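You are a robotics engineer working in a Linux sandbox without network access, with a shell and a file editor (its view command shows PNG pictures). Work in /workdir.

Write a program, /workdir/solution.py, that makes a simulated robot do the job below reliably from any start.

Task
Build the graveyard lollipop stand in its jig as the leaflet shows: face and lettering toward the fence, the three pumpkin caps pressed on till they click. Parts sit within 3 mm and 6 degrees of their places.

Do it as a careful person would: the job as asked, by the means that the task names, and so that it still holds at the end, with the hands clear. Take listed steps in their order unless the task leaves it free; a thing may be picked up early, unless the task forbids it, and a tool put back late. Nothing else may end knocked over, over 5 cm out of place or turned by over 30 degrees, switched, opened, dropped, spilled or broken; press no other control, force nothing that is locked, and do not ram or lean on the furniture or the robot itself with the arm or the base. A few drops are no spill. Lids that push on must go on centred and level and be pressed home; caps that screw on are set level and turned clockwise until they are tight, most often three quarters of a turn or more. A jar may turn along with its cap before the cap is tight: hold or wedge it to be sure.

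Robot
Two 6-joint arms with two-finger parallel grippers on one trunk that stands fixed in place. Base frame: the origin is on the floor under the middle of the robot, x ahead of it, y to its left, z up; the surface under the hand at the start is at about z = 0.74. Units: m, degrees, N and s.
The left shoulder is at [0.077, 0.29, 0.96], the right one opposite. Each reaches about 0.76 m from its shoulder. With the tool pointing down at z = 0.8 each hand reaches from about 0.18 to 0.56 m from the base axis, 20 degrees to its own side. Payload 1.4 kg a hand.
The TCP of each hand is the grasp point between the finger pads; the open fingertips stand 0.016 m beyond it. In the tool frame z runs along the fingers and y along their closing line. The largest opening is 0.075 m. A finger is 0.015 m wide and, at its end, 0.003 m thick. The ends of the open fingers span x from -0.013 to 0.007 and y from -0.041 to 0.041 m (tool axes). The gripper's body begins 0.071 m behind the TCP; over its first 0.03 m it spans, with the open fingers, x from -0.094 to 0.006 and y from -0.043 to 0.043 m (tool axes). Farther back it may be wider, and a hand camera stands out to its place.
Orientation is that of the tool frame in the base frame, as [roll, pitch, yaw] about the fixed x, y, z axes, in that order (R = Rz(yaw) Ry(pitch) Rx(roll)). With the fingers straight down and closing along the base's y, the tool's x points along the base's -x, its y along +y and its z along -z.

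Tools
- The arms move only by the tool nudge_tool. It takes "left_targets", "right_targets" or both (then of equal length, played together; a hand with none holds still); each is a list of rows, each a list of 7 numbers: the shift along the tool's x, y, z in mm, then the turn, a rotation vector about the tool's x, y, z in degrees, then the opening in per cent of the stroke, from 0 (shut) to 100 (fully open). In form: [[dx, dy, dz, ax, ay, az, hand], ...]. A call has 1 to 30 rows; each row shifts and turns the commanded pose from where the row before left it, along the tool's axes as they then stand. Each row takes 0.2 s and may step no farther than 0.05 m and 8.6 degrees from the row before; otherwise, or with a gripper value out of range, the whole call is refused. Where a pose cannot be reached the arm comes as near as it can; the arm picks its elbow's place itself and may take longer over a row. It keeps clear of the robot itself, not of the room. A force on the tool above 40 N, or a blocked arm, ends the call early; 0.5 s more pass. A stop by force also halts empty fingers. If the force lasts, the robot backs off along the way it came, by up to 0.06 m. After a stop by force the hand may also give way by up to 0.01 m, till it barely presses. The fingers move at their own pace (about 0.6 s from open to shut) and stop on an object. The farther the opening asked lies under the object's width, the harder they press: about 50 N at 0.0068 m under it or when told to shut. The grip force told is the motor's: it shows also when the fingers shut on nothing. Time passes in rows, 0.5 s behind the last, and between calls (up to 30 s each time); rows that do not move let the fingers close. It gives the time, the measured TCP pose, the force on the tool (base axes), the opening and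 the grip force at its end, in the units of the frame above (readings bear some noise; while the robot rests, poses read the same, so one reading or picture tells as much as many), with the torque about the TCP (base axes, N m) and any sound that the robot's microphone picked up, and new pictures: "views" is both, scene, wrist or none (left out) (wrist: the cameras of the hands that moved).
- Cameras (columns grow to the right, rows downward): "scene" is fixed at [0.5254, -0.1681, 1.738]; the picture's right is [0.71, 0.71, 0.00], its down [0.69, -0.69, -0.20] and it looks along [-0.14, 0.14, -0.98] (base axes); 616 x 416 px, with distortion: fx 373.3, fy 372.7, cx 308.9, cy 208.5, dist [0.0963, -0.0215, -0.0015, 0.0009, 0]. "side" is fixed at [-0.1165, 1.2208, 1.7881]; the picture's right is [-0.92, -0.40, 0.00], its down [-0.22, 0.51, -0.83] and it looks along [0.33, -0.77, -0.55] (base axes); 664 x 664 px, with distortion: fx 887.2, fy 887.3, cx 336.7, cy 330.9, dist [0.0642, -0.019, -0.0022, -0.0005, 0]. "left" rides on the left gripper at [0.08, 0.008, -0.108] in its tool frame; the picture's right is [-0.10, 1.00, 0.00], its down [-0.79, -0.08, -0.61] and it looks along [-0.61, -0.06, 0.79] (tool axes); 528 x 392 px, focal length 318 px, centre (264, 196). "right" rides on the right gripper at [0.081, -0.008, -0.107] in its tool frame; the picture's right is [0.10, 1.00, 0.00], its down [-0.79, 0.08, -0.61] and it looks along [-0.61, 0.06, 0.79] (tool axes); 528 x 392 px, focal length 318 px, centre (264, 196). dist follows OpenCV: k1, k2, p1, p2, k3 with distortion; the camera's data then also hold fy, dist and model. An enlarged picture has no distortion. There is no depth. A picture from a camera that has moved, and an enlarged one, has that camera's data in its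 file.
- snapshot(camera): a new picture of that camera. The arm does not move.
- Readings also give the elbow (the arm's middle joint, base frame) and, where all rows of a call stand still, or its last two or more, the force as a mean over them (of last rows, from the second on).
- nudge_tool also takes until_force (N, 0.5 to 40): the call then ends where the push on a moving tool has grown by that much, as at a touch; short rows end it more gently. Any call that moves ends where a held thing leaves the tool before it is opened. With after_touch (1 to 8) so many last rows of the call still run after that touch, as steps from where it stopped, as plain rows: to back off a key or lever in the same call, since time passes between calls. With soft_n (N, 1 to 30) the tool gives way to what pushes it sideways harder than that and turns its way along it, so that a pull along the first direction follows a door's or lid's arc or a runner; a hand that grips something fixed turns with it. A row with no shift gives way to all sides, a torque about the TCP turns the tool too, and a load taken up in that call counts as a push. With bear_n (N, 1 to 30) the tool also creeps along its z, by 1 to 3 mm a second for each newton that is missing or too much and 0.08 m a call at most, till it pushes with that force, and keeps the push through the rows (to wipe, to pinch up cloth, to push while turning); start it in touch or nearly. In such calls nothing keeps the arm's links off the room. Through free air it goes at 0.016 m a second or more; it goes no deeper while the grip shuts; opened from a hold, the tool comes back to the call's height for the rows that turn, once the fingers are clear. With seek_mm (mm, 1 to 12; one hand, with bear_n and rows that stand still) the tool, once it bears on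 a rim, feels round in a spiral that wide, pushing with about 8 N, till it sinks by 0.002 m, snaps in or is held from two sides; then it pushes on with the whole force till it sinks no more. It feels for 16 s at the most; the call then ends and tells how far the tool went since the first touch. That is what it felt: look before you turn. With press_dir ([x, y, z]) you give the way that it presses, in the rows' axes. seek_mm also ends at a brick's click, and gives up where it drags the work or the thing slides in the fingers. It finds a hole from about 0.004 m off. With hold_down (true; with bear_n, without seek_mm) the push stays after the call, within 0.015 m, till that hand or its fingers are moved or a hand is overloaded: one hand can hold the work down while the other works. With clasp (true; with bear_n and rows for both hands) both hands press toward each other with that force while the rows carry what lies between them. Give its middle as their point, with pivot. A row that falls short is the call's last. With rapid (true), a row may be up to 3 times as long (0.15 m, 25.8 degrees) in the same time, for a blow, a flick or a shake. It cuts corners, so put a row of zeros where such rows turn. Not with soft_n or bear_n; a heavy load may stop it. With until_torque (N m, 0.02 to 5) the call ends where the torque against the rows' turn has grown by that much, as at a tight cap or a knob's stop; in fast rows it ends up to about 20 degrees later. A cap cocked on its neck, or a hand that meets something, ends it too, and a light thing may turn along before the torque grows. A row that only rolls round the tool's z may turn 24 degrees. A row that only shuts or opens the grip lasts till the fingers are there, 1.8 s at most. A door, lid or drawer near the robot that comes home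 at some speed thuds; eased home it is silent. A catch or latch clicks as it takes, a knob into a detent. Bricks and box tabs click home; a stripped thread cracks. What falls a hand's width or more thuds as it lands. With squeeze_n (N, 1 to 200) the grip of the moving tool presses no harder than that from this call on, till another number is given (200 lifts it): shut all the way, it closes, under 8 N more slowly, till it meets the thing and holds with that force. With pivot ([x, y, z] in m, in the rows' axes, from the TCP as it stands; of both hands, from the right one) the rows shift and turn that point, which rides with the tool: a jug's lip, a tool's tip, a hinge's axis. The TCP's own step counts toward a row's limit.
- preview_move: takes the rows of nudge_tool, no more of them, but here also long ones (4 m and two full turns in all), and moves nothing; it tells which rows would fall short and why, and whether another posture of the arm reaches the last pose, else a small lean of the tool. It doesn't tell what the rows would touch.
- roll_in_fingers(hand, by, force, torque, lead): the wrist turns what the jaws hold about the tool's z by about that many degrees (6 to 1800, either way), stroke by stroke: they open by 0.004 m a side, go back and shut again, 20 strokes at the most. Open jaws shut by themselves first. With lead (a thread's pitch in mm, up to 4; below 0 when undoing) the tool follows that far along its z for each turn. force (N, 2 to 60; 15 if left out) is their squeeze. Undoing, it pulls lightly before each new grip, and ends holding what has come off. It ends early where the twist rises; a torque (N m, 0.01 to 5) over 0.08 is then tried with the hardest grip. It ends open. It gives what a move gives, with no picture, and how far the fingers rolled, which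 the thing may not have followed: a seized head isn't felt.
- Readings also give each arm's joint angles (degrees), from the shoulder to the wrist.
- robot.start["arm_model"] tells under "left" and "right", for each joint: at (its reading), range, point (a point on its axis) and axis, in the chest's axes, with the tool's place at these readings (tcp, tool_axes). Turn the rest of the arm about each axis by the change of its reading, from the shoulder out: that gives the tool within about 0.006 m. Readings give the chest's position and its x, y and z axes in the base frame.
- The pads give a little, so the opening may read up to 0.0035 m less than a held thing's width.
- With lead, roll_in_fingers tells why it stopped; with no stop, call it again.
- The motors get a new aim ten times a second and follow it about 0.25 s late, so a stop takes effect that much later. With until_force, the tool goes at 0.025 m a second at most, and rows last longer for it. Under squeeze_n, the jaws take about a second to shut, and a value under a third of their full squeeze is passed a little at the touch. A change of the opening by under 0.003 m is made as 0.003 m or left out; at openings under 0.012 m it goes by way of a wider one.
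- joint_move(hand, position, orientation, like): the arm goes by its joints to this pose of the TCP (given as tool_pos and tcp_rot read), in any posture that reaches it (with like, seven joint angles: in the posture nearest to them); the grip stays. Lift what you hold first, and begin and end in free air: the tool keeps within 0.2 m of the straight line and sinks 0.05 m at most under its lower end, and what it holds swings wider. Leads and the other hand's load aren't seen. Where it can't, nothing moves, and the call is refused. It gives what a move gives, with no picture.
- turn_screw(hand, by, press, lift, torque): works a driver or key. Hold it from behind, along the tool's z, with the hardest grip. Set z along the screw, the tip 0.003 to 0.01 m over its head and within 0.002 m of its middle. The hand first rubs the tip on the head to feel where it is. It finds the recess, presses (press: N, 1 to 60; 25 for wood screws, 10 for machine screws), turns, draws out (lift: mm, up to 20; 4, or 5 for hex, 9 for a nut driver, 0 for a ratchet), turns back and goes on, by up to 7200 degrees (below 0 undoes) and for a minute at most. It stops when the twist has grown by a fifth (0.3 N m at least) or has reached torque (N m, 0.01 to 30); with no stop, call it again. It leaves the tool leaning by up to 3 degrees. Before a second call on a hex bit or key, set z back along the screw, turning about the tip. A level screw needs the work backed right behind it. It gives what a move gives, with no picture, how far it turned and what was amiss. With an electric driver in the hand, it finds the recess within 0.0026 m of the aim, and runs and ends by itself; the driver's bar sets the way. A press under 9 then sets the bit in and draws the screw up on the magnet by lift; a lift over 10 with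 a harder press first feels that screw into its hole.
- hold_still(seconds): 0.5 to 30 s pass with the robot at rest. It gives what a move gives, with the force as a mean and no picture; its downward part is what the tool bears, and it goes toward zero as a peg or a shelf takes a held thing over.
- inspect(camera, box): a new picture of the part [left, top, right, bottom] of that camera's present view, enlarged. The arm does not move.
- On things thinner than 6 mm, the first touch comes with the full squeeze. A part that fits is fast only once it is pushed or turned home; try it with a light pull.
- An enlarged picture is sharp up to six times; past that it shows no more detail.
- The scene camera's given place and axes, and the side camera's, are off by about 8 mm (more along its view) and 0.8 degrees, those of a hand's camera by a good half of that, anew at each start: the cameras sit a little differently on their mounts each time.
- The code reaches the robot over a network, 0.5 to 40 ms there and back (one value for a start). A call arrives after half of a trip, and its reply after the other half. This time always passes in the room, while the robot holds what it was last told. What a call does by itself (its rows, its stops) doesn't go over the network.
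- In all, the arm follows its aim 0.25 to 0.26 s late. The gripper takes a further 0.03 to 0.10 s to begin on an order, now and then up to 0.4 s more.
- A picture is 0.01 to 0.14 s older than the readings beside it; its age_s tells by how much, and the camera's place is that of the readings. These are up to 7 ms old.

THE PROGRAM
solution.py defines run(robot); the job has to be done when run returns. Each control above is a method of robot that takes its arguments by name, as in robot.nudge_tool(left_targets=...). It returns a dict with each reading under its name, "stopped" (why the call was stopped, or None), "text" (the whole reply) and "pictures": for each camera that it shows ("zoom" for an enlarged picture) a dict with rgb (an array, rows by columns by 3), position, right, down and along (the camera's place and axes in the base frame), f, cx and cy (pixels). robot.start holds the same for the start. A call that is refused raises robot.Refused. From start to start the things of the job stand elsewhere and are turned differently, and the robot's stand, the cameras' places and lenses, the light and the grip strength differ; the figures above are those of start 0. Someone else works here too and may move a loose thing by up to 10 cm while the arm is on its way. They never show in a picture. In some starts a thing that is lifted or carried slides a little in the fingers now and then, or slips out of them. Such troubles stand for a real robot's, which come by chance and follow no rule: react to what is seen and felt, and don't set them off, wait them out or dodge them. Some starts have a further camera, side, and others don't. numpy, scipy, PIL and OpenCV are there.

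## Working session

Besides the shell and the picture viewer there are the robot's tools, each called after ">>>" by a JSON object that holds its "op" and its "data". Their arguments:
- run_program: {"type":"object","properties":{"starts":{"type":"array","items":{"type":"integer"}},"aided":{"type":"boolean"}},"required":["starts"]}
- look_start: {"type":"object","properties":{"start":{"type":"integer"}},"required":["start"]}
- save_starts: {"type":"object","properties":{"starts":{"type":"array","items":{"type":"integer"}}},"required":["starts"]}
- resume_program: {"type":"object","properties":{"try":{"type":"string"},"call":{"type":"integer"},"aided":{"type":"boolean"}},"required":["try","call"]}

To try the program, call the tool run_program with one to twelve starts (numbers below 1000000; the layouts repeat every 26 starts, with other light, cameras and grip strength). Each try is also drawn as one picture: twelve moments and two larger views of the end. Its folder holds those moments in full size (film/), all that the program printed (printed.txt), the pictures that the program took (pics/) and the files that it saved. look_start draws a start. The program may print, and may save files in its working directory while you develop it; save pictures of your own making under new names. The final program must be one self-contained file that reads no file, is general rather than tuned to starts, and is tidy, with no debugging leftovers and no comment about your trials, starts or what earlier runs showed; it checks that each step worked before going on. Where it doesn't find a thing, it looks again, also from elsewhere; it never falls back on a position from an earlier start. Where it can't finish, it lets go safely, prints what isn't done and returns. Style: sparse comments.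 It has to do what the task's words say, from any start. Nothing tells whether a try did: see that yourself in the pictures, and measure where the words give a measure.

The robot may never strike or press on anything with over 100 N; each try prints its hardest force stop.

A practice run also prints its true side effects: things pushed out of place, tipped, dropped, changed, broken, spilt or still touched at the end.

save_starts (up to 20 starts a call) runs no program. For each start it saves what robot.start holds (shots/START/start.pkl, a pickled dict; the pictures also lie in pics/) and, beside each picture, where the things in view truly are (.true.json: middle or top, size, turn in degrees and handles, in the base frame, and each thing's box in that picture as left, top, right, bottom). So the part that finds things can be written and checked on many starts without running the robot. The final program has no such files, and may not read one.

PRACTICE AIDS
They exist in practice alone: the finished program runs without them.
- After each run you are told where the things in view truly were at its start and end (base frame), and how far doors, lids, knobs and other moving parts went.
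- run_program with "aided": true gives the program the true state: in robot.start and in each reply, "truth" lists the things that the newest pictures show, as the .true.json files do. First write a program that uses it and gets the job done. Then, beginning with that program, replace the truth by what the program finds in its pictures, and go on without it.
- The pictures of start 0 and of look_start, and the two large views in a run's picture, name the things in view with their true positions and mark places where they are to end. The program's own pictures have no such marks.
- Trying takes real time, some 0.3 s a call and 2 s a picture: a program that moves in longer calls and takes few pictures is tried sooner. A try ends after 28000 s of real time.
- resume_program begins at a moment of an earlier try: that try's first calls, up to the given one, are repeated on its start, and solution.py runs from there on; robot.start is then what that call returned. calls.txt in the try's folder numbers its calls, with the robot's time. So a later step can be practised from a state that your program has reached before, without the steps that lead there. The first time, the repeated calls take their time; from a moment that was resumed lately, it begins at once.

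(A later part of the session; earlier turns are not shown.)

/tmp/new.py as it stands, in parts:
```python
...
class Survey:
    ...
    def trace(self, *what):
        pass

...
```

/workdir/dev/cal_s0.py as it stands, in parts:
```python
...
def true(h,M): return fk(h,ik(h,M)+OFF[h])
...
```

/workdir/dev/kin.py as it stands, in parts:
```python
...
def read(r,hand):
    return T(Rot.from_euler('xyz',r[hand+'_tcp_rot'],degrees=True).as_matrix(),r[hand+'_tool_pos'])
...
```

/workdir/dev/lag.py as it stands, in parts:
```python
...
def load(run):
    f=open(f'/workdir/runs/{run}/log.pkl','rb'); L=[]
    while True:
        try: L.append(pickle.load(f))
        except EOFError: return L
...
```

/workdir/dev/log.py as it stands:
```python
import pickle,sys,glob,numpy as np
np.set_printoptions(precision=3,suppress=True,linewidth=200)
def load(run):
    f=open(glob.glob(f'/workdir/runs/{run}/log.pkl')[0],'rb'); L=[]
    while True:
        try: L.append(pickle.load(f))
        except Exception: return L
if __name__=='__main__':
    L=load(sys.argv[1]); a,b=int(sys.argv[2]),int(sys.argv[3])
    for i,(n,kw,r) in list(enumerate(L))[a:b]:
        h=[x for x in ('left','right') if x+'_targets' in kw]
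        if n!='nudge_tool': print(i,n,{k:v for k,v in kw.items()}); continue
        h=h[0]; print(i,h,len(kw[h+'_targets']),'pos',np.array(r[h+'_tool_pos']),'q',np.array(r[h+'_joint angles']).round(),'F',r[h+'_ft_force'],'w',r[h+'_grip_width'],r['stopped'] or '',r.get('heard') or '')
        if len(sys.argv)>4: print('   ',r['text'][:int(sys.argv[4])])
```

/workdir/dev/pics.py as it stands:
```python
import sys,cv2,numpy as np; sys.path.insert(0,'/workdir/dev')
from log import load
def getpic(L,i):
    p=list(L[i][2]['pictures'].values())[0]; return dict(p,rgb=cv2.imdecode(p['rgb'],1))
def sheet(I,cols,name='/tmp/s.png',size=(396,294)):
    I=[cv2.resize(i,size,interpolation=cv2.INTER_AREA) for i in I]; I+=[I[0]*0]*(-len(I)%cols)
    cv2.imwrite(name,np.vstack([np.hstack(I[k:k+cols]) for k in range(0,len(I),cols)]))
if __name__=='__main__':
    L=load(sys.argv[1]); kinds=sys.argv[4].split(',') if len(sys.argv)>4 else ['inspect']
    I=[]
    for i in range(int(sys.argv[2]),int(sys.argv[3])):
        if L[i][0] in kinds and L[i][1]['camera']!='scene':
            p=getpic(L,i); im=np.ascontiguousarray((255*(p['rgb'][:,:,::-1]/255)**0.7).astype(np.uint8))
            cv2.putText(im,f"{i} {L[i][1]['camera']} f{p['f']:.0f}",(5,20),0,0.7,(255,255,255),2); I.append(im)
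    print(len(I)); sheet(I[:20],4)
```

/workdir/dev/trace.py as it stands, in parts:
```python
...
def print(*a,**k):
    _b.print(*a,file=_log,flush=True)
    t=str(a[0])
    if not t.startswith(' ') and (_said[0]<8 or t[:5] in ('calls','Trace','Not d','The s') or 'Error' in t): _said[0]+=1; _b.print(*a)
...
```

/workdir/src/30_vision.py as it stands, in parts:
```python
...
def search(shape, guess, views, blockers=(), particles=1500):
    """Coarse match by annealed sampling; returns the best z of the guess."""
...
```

```bash
cd /workdir && ls shots | tr '\n' ' '; ls shots/8 shots/8/pics; python3 - <<'E'
import json,glob
for s in range(26):
    f=glob.glob(f'/workdir/shots/{s}/**/*scene*.true.json',recursive=True)
    if not f: print(s,'-'); continue
    T=json.load(open(f[0]))
    if s==0: print(str(T)[:900])
    break
E
for d in runs/05[34]_*; do echo $d $(grep -c . $d/trace.txt) $(grep stretched $d/trace.txt | tr -d '\n' | sed 's/ *stretched//g'); done
```

```text
0 1 10 11 12 13 14 15 2 3 4 5 6 7 8 9 shots/8:
pics
start.pkl

shots/8/pics:
000_left.json
000_left.png
000_left.true.json
000_right.json
000_right.png
000_right.true.json
000_scene.json
000_scene.png
000_scene.true.json
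000_side.json
000_side.png
000_side.true.json
{'time_s': 0.0, 'things': [{'name': 'pegged tree half', 'centre': [0.513, -0.289, 0.816], 'size': [0.084, 0.009, 0.143], 'yaw': -101.0, 'tilt': 0, 'foot_top_z': [0.745, 0.888], 'box': [252, 302, 285, 326]}, {'name': 'forked tree half', 'centre': [0.579, -0.302, 0.817], 'size': [0.084, 0.009, 0.142], 'yaw': -101.0, 'tilt': 0, 'foot_top_z': [0.746, 0.888], 'box': [270, 327, 302, 352]}, {'name': 'round gravestone', 'centre': [0.368, -0.301, 0.782], 'size': [0.044, 0.009, 0.075], 'yaw': -101.0, 'tilt': 0, 'foot_top_z': [0.745, 0.82], 'box': [218, 267, 238, 280]}, {'name': 'cross gravestone', 'centre': [0.436, -0.315, 0.788], 'size': [0.044, 0.009, 0.087], 'yaw': -101.0, 'tilt': 0, 'foot_top_z': [0.745, 0.832], 'box': [231, 291, 251, 304]}, {'name': 'pointed gravestone', 'centre': [0.383, -0.223, 0.786], 'size': [0.044, 0.009, 0.083], 'yaw': -101.0, 'tilt': 0, 'foot_top_z': [0.745, 0.828], 'b
runs/053_start523
runs/053_start526
runs/053_start528
runs/053_start530
runs/053_start532
runs/053_start533
runs/054_start528 75 9.9 13.3 0.7
runs/054_start533 38 4.1
runs/054_start788 165 9.8 9.9 12.3 7.5 8.8 9.9 17.1 10.3 0.7
runs/054_start793 35 4.3grep: runs/053_start523/trace.txt: No such file or directory
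grep: runs/053_start523/trace.txt: No such file or directory
grep: runs/053_start526/trace.txt: No such file or directory
grep: runs/053_start526/trace.txt: No such file or directory
grep: runs/053_start528/trace.txt: No such file or directory
grep: runs/053_start528/trace.txt: No such file or directory
grep: runs/053_start530/trace.txt: No such file or directory
grep: runs/053_start530/trace.txt: No such file or directory
grep: runs/053_start532/trace.txt: No such file or directory
grep: runs/053_start532/trace.txt: No such file or directory
grep: runs/053_start533/trace.txt: No such file or directory
grep: runs/053_start533/trace.txt: No such file or directory
```

```bash
cd /workdir && python3 - <<'E'
import glob,re
seen={}
for f in sorted(glob.glob('runs/*/trace.txt'))[::-1]:
    s=int(re.search(r'start(\d+)',f).group(1)); l=s%26
    if l in seen: continue
    t=open(f).read().split('survey lost')[0]
    m=re.findall(r'find (\w+) \(np.float64\(([\d.]+)\), array\(\[(.*?)\]\), (\d+)',t)
    if len(m)<8: continue
    seen[l]=[(k,[int(float(v)) for v in p.split(',')][:2],int(a)) for k,_,p,a in m if float(p.split(',')[0])>75]
for l in sorted(seen): print(l,seen[l])
E
```

```text
0 [('purple', [138, -35], 83), ('post', [100, 148], 0), ('post', [150, 94], 0)]
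1 [('post', [124, -22], 0), ('post', [102, 68], 0)]
2 [('yellow', [111, 128], 83), ('post', [177, 328], 0), ('post', [88, 249], 0), ('post', [130, 314], 0)]
3 [('post', [182, 176], 0), ('post', [162, 280], 0)]
4 [('purple', [185, 243], 83), ('post', [135, 99], 0)]
5 [('purple', [169, 265], 83), ('post', [76, 267], 0)]
6 [('yellow', [124, 177], 83), ('post', [139, 121], 0)]
7 [('yellow', [103, 198], 83), ('post', [139, 123], 0)]
8 [('purple', [126, 71], 83), ('red', [108, 199], 83)]
9 [('purple', [107, 125], 83), ('post', [93, 332], 0)]
10 [('post', [127, 70], 0), ('cap', [88, 319], 0)]
11 [('red', [136, 134], 83), ('post', [108, 231], 0), ('post', [131, 164], 0)]
12 []
13 [('purple', [146, 8], 83), ('post', [128, 279], 0)]
14 [('cap', [84, 277], 0)]
15 [('purple', [172, 267], 83), ('post', [144, -19], 0)]
16 [('yellow', [141, 120], 83), ('post', [100, 187], 0)]
17 [('post', [189, 235], 0)]
18 [('purple', [128, 84], 83), ('post', [94, 289], 0), ('post', [90, 227], 0)]
19 [('yellow', [130, 297], 83), ('purple', [126, 201], 83)]
20 [('red', [208, 164], 83), ('post', [115, 98], 0), ('post', [154, 165], 0)]
21 [('yellow', [128, 358], 83), ('purple', [138, 189], 83), ('post', [79, 274], 0)]
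22 [('red', [138, 257], 83), ('post', [97, 8], 0)]
23 [('post', [105, 148], 0)]
24 [('post', [103, 293], 0), ('post', [91, 332], 0)]
25 [('yellow', [123, 192], 83), ('post', [114, 29], 0), ('post', [106, 248], 90)]
```

>>> {"op": "run_program", "data": {"starts": [1040,1044,1051,1056,1058,1060]}}

```text
start 1040: the program ran to its end; ended at 456 s after 237 calls; force stops 0; side effects: none; picture: runs/056_start1040/film.png
truly, at the start (base frame, m): pegged tree half middle [0.513, -0.289, 0.816], turned -101.0 degrees; forked tree half middle [0.579, -0.302, 0.817], turned -101.0 degrees; round gravestone middle [0.368, -0.301, 0.782], turned -101.0 degrees; cross gravestone middle [0.436, -0.315, 0.788], turned -101.0 degrees; pointed gravestone middle [0.383, -0.223, 0.786], turned -101.0 degrees; plywood ghost middle [0.452, -0.236, 0.796], turned -101.0 degrees; fence post middle [0.65, 0.058, 0.768], turned 169.0 degrees; fence post middle [0.199, 0.049, 0.768], turned -145.0 degrees; fence post middle [0.6, 0.112, 0.768], turned 70.0 degrees; fence rail middle [0.33, -0.042, 0.756], turned -118.0 degrees; yellow ball lollipop middle [0.2, 0.219, 0.748], turned -161.0 degrees; purple ball lollipop middle [0.625, -0.036, 0.748], turned 20.0 degrees; red ball lollipop middle [0.361, 0.11, 0.748], turned -96.0 degrees; pumpkin cap middle [0.404, 0.293, 0.771], turned -95.0 degrees; pumpkin cap middle [0.468, 0.288, 0.771], turned -95.0 degrees; pumpkin cap middle [0.533, 0.282, 0.771], turned -95.0 degrees
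truly, at the end (base frame, m): pegged tree half middle [0.513, -0.289, 0.816], turned -101.0 degrees; forked tree half middle [0.579, -0.302, 0.817], turned -101.0 degrees; round gravestone middle [0.368, -0.301, 0.782], turned -101.0 degrees; cross gravestone middle [0.436, -0.315, 0.788], turned -101.0 degrees; pointed gravestone middle [0.383, -0.223, 0.786], turned -101.0 degrees; plywood ghost middle [0.452, -0.236, 0.796], turned -101.0 degrees; fence post middle [0.65, 0.058, 0.768], turned 169.0 degrees; fence post middle [0.199, 0.049, 0.768], turned -145.0 degrees; fence post middle [0.6, 0.112, 0.768], turned 70.0 degrees; fence rail middle [0.33, -0.042, 0.756], turned -118.0 degrees; yellow ball lollipop middle [0.2, 0.219, 0.748], turned -161.0 degrees; purple ball lollipop middle [0.29, 0.263, 0.748], turned 28.0 degrees; red ball lollipop middle [0.361, 0.11, 0.748], turned -96.0 degrees; pumpkin cap middle [0.404, 0.293, 0.771], turned -95.0 degrees; pumpkin cap middle [0.468, 0.288, 0.771], turned -95.0 degrees; pumpkin cap middle [0.533, 0.282, 0.771], turned -95.0 degrees
stop
Not done: pegged, forked, yellow, purple, red, ghost, round, pointed, cross, post, post, post, rail, cap, cap, cap
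calls 237 real 612 in calls 304

start 1044: the program ran to its end; ended at 1178 s after 618 calls; force stops 0; side effects: none; picture: runs/056_start1044/film.png
truly, at the start (base frame, m): pegged tree half middle [0.616, -0.364, 0.816], turned -93.0 degrees; forked tree half middle [0.684, -0.367, 0.817], turned -93.0 degrees; round gravestone middle [0.475, -0.397, 0.782], turned -93.0 degrees; cross gravestone middle [0.545, -0.4, 0.788], turned -93.0 degrees; pointed gravestone middle [0.478, -0.317, 0.786], turned -93.0 degrees; plywood ghost middle [0.548, -0.321, 0.796], turned -93.0 degrees; fence post middle [0.42, -0.113, 0.768], turned 100.0 degrees; fence post middle [0.369, -0.055, 0.768], turned -16.0 degrees; fence post middle [0.736, 0.014, 0.768], turned -140.0 degrees; fence rail middle [0.48, -0.094, 0.756], turned -88.0 degrees; yellow ball lollipop middle [0.332, 0.049, 0.748], turned 67.0 degrees; purple ball lollipop middle [0.761, 0.187, 0.748], turned 40.0 degrees; red ball lollipop middle [0.429, 0.037, 0.748], turned -146.0 degrees; pumpkin cap middle [0.479, 0.224, 0.771], turned -90.0 degrees; pumpkin cap middle [0.544, 0.224, 0.771], turned -90.0 degrees; pumpkin cap middle [0.609, 0.224, 0.771], turned -90.0 degrees
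truly, at the end (base frame, m): pegged tree half middle [0.616, -0.364, 0.816], turned -93.0 degrees; forked tree half middle [0.684, -0.367, 0.817], turned -93.0 degrees; round gravestone middle [0.475, -0.397, 0.782], turned -93.0 degrees; cross gravestone middle [0.545, -0.4, 0.788], turned -93.0 degrees; pointed gravestone middle [0.478, -0.317, 0.786], turned -93.0 degrees; plywood ghost middle [0.548, -0.321, 0.796], turned -93.0 degrees; fence post middle [0.42, -0.113, 0.768], turned 100.0 degrees; fence post middle [0.369, -0.055, 0.768], turned -16.0 degrees; fence post middle [0.751, 0.003, 0.748], turned 126.0 degrees; fence rail middle [0.48, -0.094, 0.756], turned -88.0 degrees; yellow ball lollipop middle [0.332, 0.049, 0.748], turned 67.0 degrees; purple ball lollipop middle [0.313, -0.195, 0.748], turned 4.0 degrees; red ball lollipop middle [0.429, 0.037, 0.748], turned -146.0 degrees; pumpkin cap middle [0.479, 0.224, 0.771], turned -90.0 degrees; pumpkin cap middle [0.544, 0.224, 0.771], turned -90.0 degrees; pumpkin cap middle [0.609, 0.224, 0.771], turned -90.0 degrees
no proper hold of the post
no way to take the post
no way to take the post
no way to take the post
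no way to take the post
no way to take the post
no way to take the post
no way to take the post
Not done: pegged, forked, yellow, purple, red, ghost, round, pointed, cross, post, post, post, rail, cap, cap, cap
calls 618 real 1265 in calls 718

start 1051: the program ran to its end; ended at 423 s after 223 calls; force stops 0; side effects: none; picture: runs/056_start1051/film.png
truly, at the start (base frame, m): pegged tree half middle [0.525, -0.377, 0.816], turned -104.0 degrees; forked tree half middle [0.591, -0.394, 0.817], turned -104.0 degrees; round gravestone middle [0.38, -0.381, 0.782], turned -104.0 degrees; cross gravestone middle [0.447, -0.398, 0.788], turned -104.0 degrees; pointed gravestone middle [0.4, -0.304, 0.786], turned -104.0 degrees; plywood ghost middle [0.467, -0.321, 0.796], turned -104.0 degrees; fence post middle [0.631, 0.079, 0.768], turned 56.0 degrees; fence post middle [0.315, 0.023, 0.768], turned -134.0 degrees; fence post middle [0.608, 0.146, 0.768], turned -122.0 degrees; fence rail middle [0.362, -0.086, 0.756], turned -95.0 degrees; yellow ball lollipop middle [0.206, 0.158, 0.748], turned -61.0 degrees; purple ball lollipop middle [0.344, 0.078, 0.748], turned 85.0 degrees; red ball lollipop middle [0.599, 0.047, 0.763], turned 51.0 degrees; pumpkin cap middle [0.379, 0.224, 0.771], turned -90.0 degrees; pumpkin cap middle [0.444, 0.224, 0.771], turned -90.0 degrees; pumpkin cap middle [0.509, 0.224, 0.771], turned -90.0 degrees
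truly, at the end (base frame, m): pegged tree half middle [0.525, -0.377, 0.816], turned -104.0 degrees; forked tree half middle [0.591, -0.394, 0.817], turned -104.0 degrees; round gravestone middle [0.38, -0.381, 0.782], turned -104.0 degrees; cross gravestone middle [0.447, -0.398, 0.788], turned -104.0 degrees; pointed gravestone middle [0.4, -0.304, 0.786], turned -104.0 degrees; plywood ghost middle [0.467, -0.321, 0.796], turned -104.0 degrees; fence post middle [0.631, 0.079, 0.768], turned 56.0 degrees; fence post middle [0.315, 0.023, 0.768], turned -134.0 degrees; fence post middle [0.608, 0.146, 0.768], turned -122.0 degrees; fence rail middle [0.362, -0.086, 0.756], turned -95.0 degrees; yellow ball lollipop middle [0.206, 0.158, 0.748], turned -61.0 degrees; purple ball lollipop middle [0.344, 0.078, 0.748], turned 85.0 degrees; red ball lollipop middle [0.257, -0.266, 0.749], turned 88.0 degrees; pumpkin cap middle [0.379, 0.224, 0.771], turned -90.0 degrees; pumpkin cap middle [0.444, 0.224, 0.771], turned -90.0 degrees; pumpkin cap middle [0.509, 0.224, 0.771], turned -90.0 degrees
stop
Not done: pegged, forked, yellow, purple, red, ghost, round, pointed, cross, post, post, post, rail, cap, cap, cap
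calls 223 real 523 in calls 282

start 1056: the program ran to its end; ended at 410 s after 216 calls; force stops 0; side effects: none; picture: runs/056_start1056/film.png
truly, at the start (base frame, m): pegged tree half middle [0.487, -0.412, 0.816], turned -95.0 degrees; forked tree half middle [0.555, -0.417, 0.817], turned -95.0 degrees; round gravestone middle [0.344, -0.44, 0.782], turned -95.0 degrees; cross gravestone middle [0.414, -0.446, 0.788], turned -95.0 degrees; pointed gravestone middle [0.351, -0.36, 0.786], turned -95.0 degrees; plywood ghost middle [0.421, -0.366, 0.796], turned -95.0 degrees; fence post middle [0.65, 0.05, 0.768], turned -178.0 degrees; fence post middle [0.342, 0.153, 0.768], turned -14.0 degrees; fence post middle [0.536, 0.022, 0.768], turned -47.0 degrees; fence rail middle [0.408, -0.102, 0.756], turned -87.0 degrees; yellow ball lollipop middle [0.663, -0.044, 0.752], turned 133.0 degrees; purple ball lollipop middle [0.356, 0.044, 0.748], turned -144.0 degrees; red ball lollipop middle [0.311, -0.139, 0.748], turned -175.0 degrees; pumpkin cap middle [0.427, 0.195, 0.771], turned -95.0 degrees; pumpkin cap middle [0.492, 0.19, 0.771], turned -95.0 degrees; pumpkin cap middle [0.556, 0.184, 0.771], turned -95.0 degrees
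truly, at the end (base frame, m): pegged tree half middle [0.487, -0.412, 0.816], turned -95.0 degrees; forked tree half middle [0.555, -0.417, 0.817], turned -95.0 degrees; round gravestone middle [0.344, -0.44, 0.782], turned -95.0 degrees; cross gravestone middle [0.414, -0.446, 0.788], turned -95.0 degrees; pointed gravestone middle [0.351, -0.36, 0.786], turned -95.0 degrees; plywood ghost middle [0.421, -0.366, 0.796], turned -95.0 degrees; fence post middle [0.65, 0.05, 0.768], turned -178.0 degrees; fence post middle [0.342, 0.153, 0.768], turned -14.0 degrees; fence post middle [0.536, 0.022, 0.768], turned -47.0 degrees; fence rail middle [0.408, -0.102, 0.756], turned -87.0 degrees; yellow ball lollipop middle [0.266, 0.193, 0.749], turned 168.0 degrees; purple ball lollipop middle [0.356, 0.044, 0.748], turned -144.0 degrees; red ball lollipop middle [0.311, -0.139, 0.748], turned -175.0 degrees; pumpkin cap middle [0.427, 0.195, 0.771], turned -95.0 degrees; pumpkin cap middle [0.492, 0.19, 0.771], turned -95.0 degrees; pumpkin cap middle [0.556, 0.184, 0.771], turned -95.0 degrees
stop
Not done: pegged, forked, yellow, purple, red, ghost, round, pointed, cross, post, post, post, rail, cap, cap, cap
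calls 216 real 528 in calls 266

start 1058: the program ran to its end; ended at 409 s after 218 calls; force stops 0; side effects: none; picture: runs/056_start1058/film.png
truly, at the start (base frame, m): pegged tree half middle [0.507, -0.403, 0.816], turned -103.0 degrees; forked tree half middle [0.573, -0.418, 0.817], turned -103.0 degrees; round gravestone middle [0.362, -0.411, 0.782], turned -103.0 degrees; cross gravestone middle [0.43, -0.426, 0.788], turned -103.0 degrees; pointed gravestone middle [0.38, -0.333, 0.786], turned -103.0 degrees; plywood ghost middle [0.448, -0.348, 0.796], turned -103.0 degrees; fence post middle [0.641, 0.091, 0.768], turned 108.0 degrees; fence post middle [0.332, -0.027, 0.768], turned -175.0 degrees; fence post middle [0.645, 0.154, 0.768], turned 48.0 degrees; fence rail middle [0.398, -0.131, 0.756], turned -90.0 degrees; yellow ball lollipop middle [0.339, 0.163, 0.748], turned 144.0 degrees; purple ball lollipop middle [0.665, -0.086, 0.748], turned 157.0 degrees; red ball lollipop middle [0.26, -0.053, 0.748], turned 147.0 degrees; pumpkin cap middle [0.429, 0.174, 0.771], turned -90.0 degrees; pumpkin cap middle [0.494, 0.174, 0.771], turned -90.0 degrees; pumpkin cap middle [0.559, 0.174, 0.771], turned -90.0 degrees
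truly, at the end (base frame, m): pegged tree half middle [0.507, -0.403, 0.816], turned -103.0 degrees; forked tree half middle [0.573, -0.418, 0.817], turned -103.0 degrees; round gravestone middle [0.362, -0.411, 0.782], turned -103.0 degrees; cross gravestone middle [0.43, -0.426, 0.788], turned -103.0 degrees; pointed gravestone middle [0.38, -0.333, 0.786], turned -103.0 degrees; plywood ghost middle [0.448, -0.348, 0.796], turned -103.0 degrees; fence post middle [0.641, 0.091, 0.768], turned 108.0 degrees; fence post middle [0.332, -0.027, 0.768], turned -175.0 degrees; fence post middle [0.645, 0.154, 0.768], turned 48.0 degrees; fence rail middle [0.398, -0.131, 0.756], turned -90.0 degrees; yellow ball lollipop middle [0.339, 0.163, 0.748], turned 144.0 degrees; purple ball lollipop middle [0.259, -0.259, 0.748], turned -170.0 degrees; red ball lollipop middle [0.26, -0.053, 0.748], turned 147.0 degrees; pumpkin cap middle [0.429, 0.174, 0.771], turned -90.0 degrees; pumpkin cap middle [0.494, 0.174, 0.771], turned -90.0 degrees; pumpkin cap middle [0.559, 0.174, 0.771], turned -90.0 degrees
stop
Not done: pegged, forked, yellow, purple, red, ghost, round, pointed, cross, post, post, post, rail, cap, cap, cap
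calls 218 real 520 in calls 265

start 1060: the program ran to its end; ended at 432 s after 232 calls; force stops 0; side effects: none; picture: runs/056_start1060/film.png
truly, at the start (base frame, m): pegged tree half middle [0.516, -0.324, 0.816], turned -80.0 degrees; forked tree half middle [0.583, -0.312, 0.817], turned -80.0 degrees; round gravestone middle [0.385, -0.388, 0.782], turned -80.0 degrees; cross gravestone middle [0.454, -0.376, 0.788], turned -80.0 degrees; pointed gravestone middle [0.371, -0.309, 0.786], turned -80.0 degrees; plywood ghost middle [0.44, -0.297, 0.796], turned -80.0 degrees; fence post middle [0.616, 0.062, 0.768], turned 5.0 degrees; fence post middle [0.234, 0.184, 0.768], turned 42.0 degrees; fence post middle [0.655, 0.129, 0.768], turned 162.0 degrees; fence rail middle [0.353, -0.069, 0.756], turned -96.0 degrees; yellow ball lollipop middle [0.344, 0.099, 0.748], turned 75.0 degrees; purple ball lollipop middle [0.254, -0.092, 0.748], turned 129.0 degrees; red ball lollipop middle [0.723, 0.165, 0.748], turned -23.0 degrees; pumpkin cap middle [0.403, 0.292, 0.771], turned -97.0 degrees; pumpkin cap middle [0.468, 0.284, 0.771], turned -97.0 degrees; pumpkin cap middle [0.532, 0.277, 0.771], turned -97.0 degrees
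truly, at the end (base frame, m): pegged tree half middle [0.516, -0.324, 0.816], turned -80.0 degrees; forked tree half middle [0.583, -0.312, 0.817], turned -80.0 degrees; round gravestone middle [0.385, -0.388, 0.782], turned -80.0 degrees; cross gravestone middle [0.454, -0.376, 0.788], turned -80.0 degrees; pointed gravestone middle [0.371, -0.309, 0.786], turned -80.0 degrees; plywood ghost middle [0.44, -0.297, 0.796], turned -80.0 degrees; fence post middle [0.616, 0.062, 0.768], turned 5.0 degrees; fence post middle [0.234, 0.184, 0.768], turned 42.0 degrees; fence post middle [0.655, 0.129, 0.768], turned 162.0 degrees; fence rail middle [0.353, -0.069, 0.756], turned -96.0 degrees; yellow ball lollipop middle [0.344, 0.099, 0.748], turned 75.0 degrees; purple ball lollipop middle [0.254, -0.092, 0.748], turned 129.0 degrees; red ball lollipop middle [0.257, 0.29, 0.748], turned 26.0 degrees; pumpkin cap middle [0.403, 0.292, 0.771], turned -97.0 degrees; pumpkin cap middle [0.468, 0.284, 0.771], turned -97.0 degrees; pumpkin cap middle [0.532, 0.277, 0.771], turned -97.0 degrees
stop
Not done: pegged, forked, yellow, purple, red, ghost, round, pointed, cross, post, post, post, rail, cap, cap, cap
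calls 232 real 512 in calls 280
```

```bash
cd /workdir && for r in 1040 1044 1051 1056 1058 1060; do echo == $r; sed -n '/checkpoint w/,$p' runs/056_start$r/trace.txt | grep -v " fit " | grep -v "find purple None" | cut -c1-150 | head -70; done
```

```text
== 1040
  checkpoint w call 129
  [136] survey lost: []
  [136] examine purple [138. -36. -15.] tilt 83
      rough (0.014, 0.0025) 3.3
      stretched 0.5
  [150] pick right purple w26 play 29 tilt 46 at [-0. -2. 88.]
    shut [ 0.8 -0.   0.8] [-0.4 -0.6 -0.2 -0.   0.1  0.1] F [-1.8 -0.5 -0.1] w 27.7 
  [197] present right
  [209] set_down right
    down 0 [-1.7  2.7 -1.   0.4  0.5  0.7] F [ 0.2 -1.8  1.2] w 27.7 
  [221] let_go right w 27.7 F [ 0.2 -1.8  1.2]
  [237] survey lost: []
stop
Not done: pegged, forked, yellow, purple, red, ghost, round, pointed, cross, post, post, post, rail, cap, cap, cap
calls 237 real 612 in calls 304
== 1044
  checkpoint w call 132
  [139] survey lost: []
  [139] examine post [136.  99.  -3.] tilt 0
      rough (0.014, 0.0025) inf
      stretched 2.7
  [153] pick left post w15 play 29 tilt 66 at [-1.  1. 23.]
    shut [-5.   0.  -0.2] [-5.   3.6  0.1 -0.2 -0.7  0.4] F [-0.5  0.6  1.2] w 6.5 
  [204] let_go left w 6.5 F [-0.5  0.6  1.2]
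no proper hold of the post
  [212] recover 
    find post (np.float64(0.57), array([152.,  89., -20.]), 90)
  [224] survey lost: []
  [224] examine post [152.  89. -20.] tilt 90
      rough (0.014, 0.0025) inf
      stretched 18.0
      rough (0.009, 0.0005) inf
      rough (0.006, -0.0015) inf
      rough (0.006, -0.0035) inf
no way to take the post
  [239] recover 
  [251] survey lost: []
  [251] examine post [152.  89. -21.] tilt 90
      rough (0.014, 0.0025) inf
      stretched 18.0
      rough (0.009, 0.0005) inf
      rough (0.006, -0.0015) inf
      rough (0.006, -0.0035) inf
no way to take the post
  [265] recover 
  [277] survey lost: []
  [277] examine post [152.  89. -21.] tilt 90
      rough (0.014, 0.0025) inf
      stretched 18.0
      rough (0.009, 0.0005) inf
      rough (0.006, -0.0015) inf
      rough (0.006, -0.0035) inf
no way to take the post
  [291] recover 
  [303] survey lost: []
  [303] examine post [151.  90. -20.] tilt 90
      rough (0.014, 0.0025) inf
      stretched 18.0
      rough (0.009, 0.0005) inf
      rough (0.006, -0.0015) inf
      rough (0.006, -0.0035) inf
no way to take the post
  [317] recover 
  [329] survey lost: []
  [329] examine post [151.  89. -20.] tilt 90
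      rough (0.014, 0.0025) inf
      stretched 18.0
      rough (0.009, 0.0005) inf
      rough (0.006, -0.0015) inf
      rough (0.006, -0.0035) inf
no way to take the post
  [343] recover 
  [355] survey lost: []
  [355] examine post [151.  90. -20.] tilt 90
      rough (0.014, 0.0025) inf
      stretched 18.0
      rough (0.009, 0.0005) inf
      rough (0.006, -0.0015) inf
      rough (0.006, -0.0035) inf
no way to take the post
  [369] recover 
  [381] survey lost: []
  [381] examine post [151.  89. -20.] tilt 90
      rough (0.014, 0.0025) inf
      stretched 18.0
      rough (0.009, 0.0005) inf
== 1051
  checkpoint w call 138
  [146] survey lost: []
  [146] examine red [136. 134. -15.] tilt 83
      rough (0.014, 0.0025) 0.7
  [160] pick left red w4 play 14 tilt 36 at [ 3. -0. 49.]
    shut [ 1.1 -0.   0.7] [-1.5 -1.3 -0.4  0.2 -0.4 -0.2] F [ 1.5 -1.1 -0.1] w 3.1 
  [178] present left
  [190] set_down left
    down 0 [ 0.9 -0.1  0.6 -0.1 -0.4  0.1] F [-1.3  1.9  0. ] w 3.1 
  [202] let_go left w 3.1 F [-1.3  1.9  0. ]
  [223] survey lost: []
stop
Not done: pegged, forked, yellow, purple, red, ghost, round, pointed, cross, post, post, post, rail, cap, cap, cap
calls 223 real 523 in calls 282
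== 1056
  checkpoint w call 128
  [134] survey lost: []
  [134] examine yellow [139. 117. -15.] tilt 83
      rough (0.014, 0.0025) 2.8
      stretched 1.9
  [148] pick right yellow w4 play 25 tilt 43 at [-3. -3. 51.]
    shut [ 0.1  0.  -0.8] [ 0.3  0.4 -0.5  0.3 -0.1  0.1] F [0.2 0.3 0.7] w 3.0 
  [175] present right
  [187] set_down right
    down 0 [-1.2 -0.5  2.7  0.2 -0.5 -0.2] F [-0.7 -1.7  1.1] w 3.0 
  [201] let_go right w 3.0 F [-0.7 -1.7  1.1]
  [216] survey lost: []
stop
Not done: pegged, forked, yellow, purple, red, ghost, round, pointed, cross, post, post, post, rail, cap, cap, cap
calls 216 real 528 in calls 266
== 1058
  checkpoint w call 130
  [138] survey lost: []
  [138] examine purple [128.  84. -15.] tilt 83
      rough (0.014, 0.0025) inf
      stretched 1.4
  [152] pick right purple w26 play 20 tilt 45 at [-3.  1. 89.]
    shut [-2.  -0.  -1.4] [-2.1 -1.3 -1.   0.3 -0.4 -0.1] F [-1.4  0.  -0.3] w 25.9 
  [179] present right
  [191] set_down right
    down 0 [ 1.7  0.3  0.5  0.2 -0.6  0.3] F [ 0.8 -2.4  4.1] w 25.9 
  [199] let_go right w 25.9 F [ 0.8 -2.4  4.1]
  [218] survey lost: []
stop
Not done: pegged, forked, yellow, purple, red, ghost, round, pointed, cross, post, post, post, rail, cap, cap, cap
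calls 218 real 520 in calls 265
== 1060
  checkpoint w call 130
  [137] survey lost: []
  [137] examine red [208. 164. -15.] tilt 83
      rough (0.014, 0.0025) inf
      stretched 1.9
  [151] pick left red w26 play 30 tilt 44 at [-3. -2. 89.]
    shut [-0.1 -0.  -0.9] [ 1.2 -1.2 -0.2  0.   0.3 -0.1] F [-0.1 -0.1 -0.1] w 27.4 
  [198] present left
  [209] set_down left
    down 0 [ 0.3  2.9  2.5  0.1 -0.4  0.6] F [-0.3  0.5  1.3] w 27.0 
  [215] let_go left w 27.0 F [-0.3  0.5  1.3]
  [232] survey lost: []
stop
Not done: pegged, forked, yellow, purple, red, ghost, round, pointed, cross, post, post, post, rail, cap, cap, cap
calls 232 real 512 in calls 280
```

```bash
cd /workdir && sed -n '/\[153\] pick/,/\[212\]/p' runs/056_start1044/trace.txt; python3 dev/log.py 056_start1044 153 212 | grep -v preview | cut -c1-170; python3 dev/pics.py 056_start1044 153 212 inspect,snapshot; sed -n '/\[4[0-9][0-9]\] examine purple/,$p' runs/056_start1044/trace.txt | grep -v " fit "; tail -20 runs/056_start1044/trace.txt
```

```text
  [153] pick left post w15 play 29 tilt 66 at [-1.  1. 23.]
      fit 33 post sup 0.93 n 501 z [ 0.2 -0.1  0.1  0.4  0.2 -0. ] sd 1.15
      fit 34 post sup 0.92 n 1221 z [-0.1  0.2  0.1 -0.4 -0.2  0.1] sd 0.83
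      fit 35 post sup 0.89 n 533 z [-0.2 -0.2  0.2  0.2  0.   0. ] sd 1.04
      fit 36 post sup 0.93 n 539 z [-0.2 -0.4  0.1  0.1  0.  -0.1] sd 0.99
      fit 37 post sup 0.93 n 539 z [-0.1 -0.3  1.2  0.3  0.1 -0.1] sd 0.99
    shut [-5.   0.  -0.2] [-5.   3.6  0.1 -0.2 -0.7  0.4] F [-0.5  0.6  1.2] w 6.5 
  [204] let_go left w 6.5 F [-0.5  0.6  1.2]
no proper hold of the post
  [212] recover 
153 inspect {'camera': 'left', 'box': [127, 8, 400, 211]}
154 left 3 pos [0.682 0.014 0.821] q [ 25.  71.   0.  42.  22. 105.  80.] F [0.4, -0.7, 0.4] w 0.0439  
156 left 30 pos [0.704 0.045 0.796] q [ 19.  70.   0.  61. -14.  68. -43.] F [1.9, -1.3, -0.6] w 0.0439  
158 left 6 pos [0.704 0.045 0.796] q [ 19.  70.   0.  60. -13.  69. -43.] F [-0.2, -0.7, -0.3] w 0.0439  
159 hold_still {'seconds': 0.5}
160 snapshot {'camera': 'left'}
161 inspect {'camera': 'left', 'box': [143, 36, 353, 192]}
163 left 15 pos [0.721 0.03  0.784] q [ 20.  78.   0.  46.  -8.  70. -42.] F [-1.2, -0.8, -0.9] w 0.0439  
164 hold_still {'seconds': 0.5}
166 left 12 pos [0.722 0.029 0.787] q [ 20.  79.   0.  45.  -7.  69. -43.] F [0.8, -1.1, 0.3] w 0.0439  
167 hold_still {'seconds': 0.5}
169 left 11 pos [0.735 0.018 0.779] q [ 20.  89.   0.  26.   2.  70. -42.] F [-1.1, 1.3, -0.2] w 0.0439  
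170 hold_still {'seconds': 0.5}
172 left 9 pos [0.734 0.018 0.775] q [ 20.  89.   0.  27.   2.  70. -42.] F [0.9, 0.6, 0.2] w 0.0439  
173 hold_still {'seconds': 0.5}
174 hold_still {'seconds': 0.5}
175 snapshot {'camera': 'left'}
176 inspect {'camera': 'left', 'box': [121, 71, 377, 261]}
178 left 9 pos [0.734 0.018 0.775] q [ 21.  89.   0.  26.   2.  71. -42.] F [0.6, -0.1, -0.1] w 0.0439  
179 hold_still {'seconds': 0.5}
181 left 9 pos [0.736 0.017 0.784] q [ 21.  88.   0.  26.   2.  71. -42.] F [0.5, -0.1, -0.2] w 0.0439  
182 hold_still {'seconds': 0.5}
183 hold_still {'seconds': 0.5}
184 snapshot {'camera': 'left'}
185 inspect {'camera': 'left', 'box': [103, 53, 363, 246]}
187 left 9 pos [0.733 0.016 0.776] q [ 21.  89.   0.  26.   2.  70. -42.] F [-0.1, 0.3, -0.8] w 0.0439  
188 hold_still {'seconds': 0.5}
190 left 9 pos [0.735 0.016 0.783] q [ 21.  89.   0.  24.   4.  71. -43.] F [-1.1, 0.6, -0.4] w 0.0439  
191 hold_still {'seconds': 0.5}
192 hold_still {'seconds': 0.5}
193 snapshot {'camera': 'left'}
194 inspect {'camera': 'left', 'box': [105, 55, 365, 248]}
196 left 9 pos [0.733 0.018 0.778] q [ 21.  88.   0.  27.   3.  71. -43.] F [0.6, -0.5, 0.9] w 0.0439  
197 hold_still {'seconds': 0.5}
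199 left 9 pos [0.735 0.015 0.787] q [ 21.  89.   0.  23.   5.  71. -43.] F [-0.1, -0.9, -0.1] w 0.0439  
200 hold_still {'seconds': 0.5}
201 left 3 pos [0.736 0.015 0.787] q [ 21.  89.   0.  23.   5.  70. -43.] F [-0.2, -0.1, 0.7] w 0.0065  
202 hold_still {'seconds': 0.5}
203 left 3 pos [0.736 0.015 0.786] q [ 21.  89.   0.  23.   5.  70. -43.] F [-1.0, 1.1, 0.6] w 0.0065  
204 hold_still {'seconds': 0.5}
206 left 9 pos [0.736 0.014 0.786] q [ 21.  90.   0.  23.   4.  70. -43.] F [-6.1, 2.2, 2.1] w 0.0065  
207 left 3 pos [0.736 0.014 0.787] q [ 21.  90.   0.  23.   4.  70. -43.] F [0.4, -0.2, -0.3] w 0.0466  
209 left 8 pos [0.734 0.015 0.778] q [ 21.  90.   0.  24.   4.  70. -43.] F [0.4, -0.4, -0.3] w 0.0466  
210 hold_still {'seconds': 0.5}
9
      fit 108 purple sup 0.53 n 584 z [ 0.5 -0.   0.2  0.7  1.6 -0.3] sd 2.29
      fit 109 purple sup 0.50 n 628 z [ 0.9 -0.1  0.4  0.7  0.4  0.5] sd 2.24
      rough (0.014, 0.0025) inf
      stretched 5.6
  [525] pick left purple w26 play 13 tilt 64 at [-5. -3. 87.]
      fit 110 purple sup 0.84 n 541 z [ 0.3 -0.3  0.   0.  -0.1 -0. ] sd 2.06
      fit 111 purple sup 0.91 n 1442 z [-0.1  0.1  0.   0.2 -0.2  0.1] sd 1.11
      fit 112 purple sup 0.91 n 501 z [ 0.2 -0.5  0.1 -0.   0.  -0.1] sd 1.30
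      fit 113 purple sup 0.88 n 512 z [ 0.2 -0.5  0.2 -0.  -0.  -0.1] sd 1.30
      fit 114 purple sup 0.91 n 504 z [ 0.2 -0.1 -0.8 -0.   0.   0. ] sd 1.30
    shut [-1.   0.  -5.4] [ 0.2  0.3 -5.4 -0.2 -0.4  0.2] F [-1.8  0.7  1.5] w 24.8 
  [577] present left
      fit 115 purple sup 0.93 n 460 z [-0.2 -0.1 -0.9 -0.1  0.1 -0.3] sd 1.38
  [590] set_down left
    down 0 [-0.1  0.9  2.6  0.3 -0.5  0.3] F [0.1 0.4 0. ] w 24.5 
  [598] let_go left w 24.5 F [0.1 0.4 0. ]
  [618] survey lost: []
stop
Not done: pegged, forked, yellow, purple, red, ghost, round, pointed, cross, post, post, post, rail, cap, cap, cap
calls 618 real 1265 in calls 718
```

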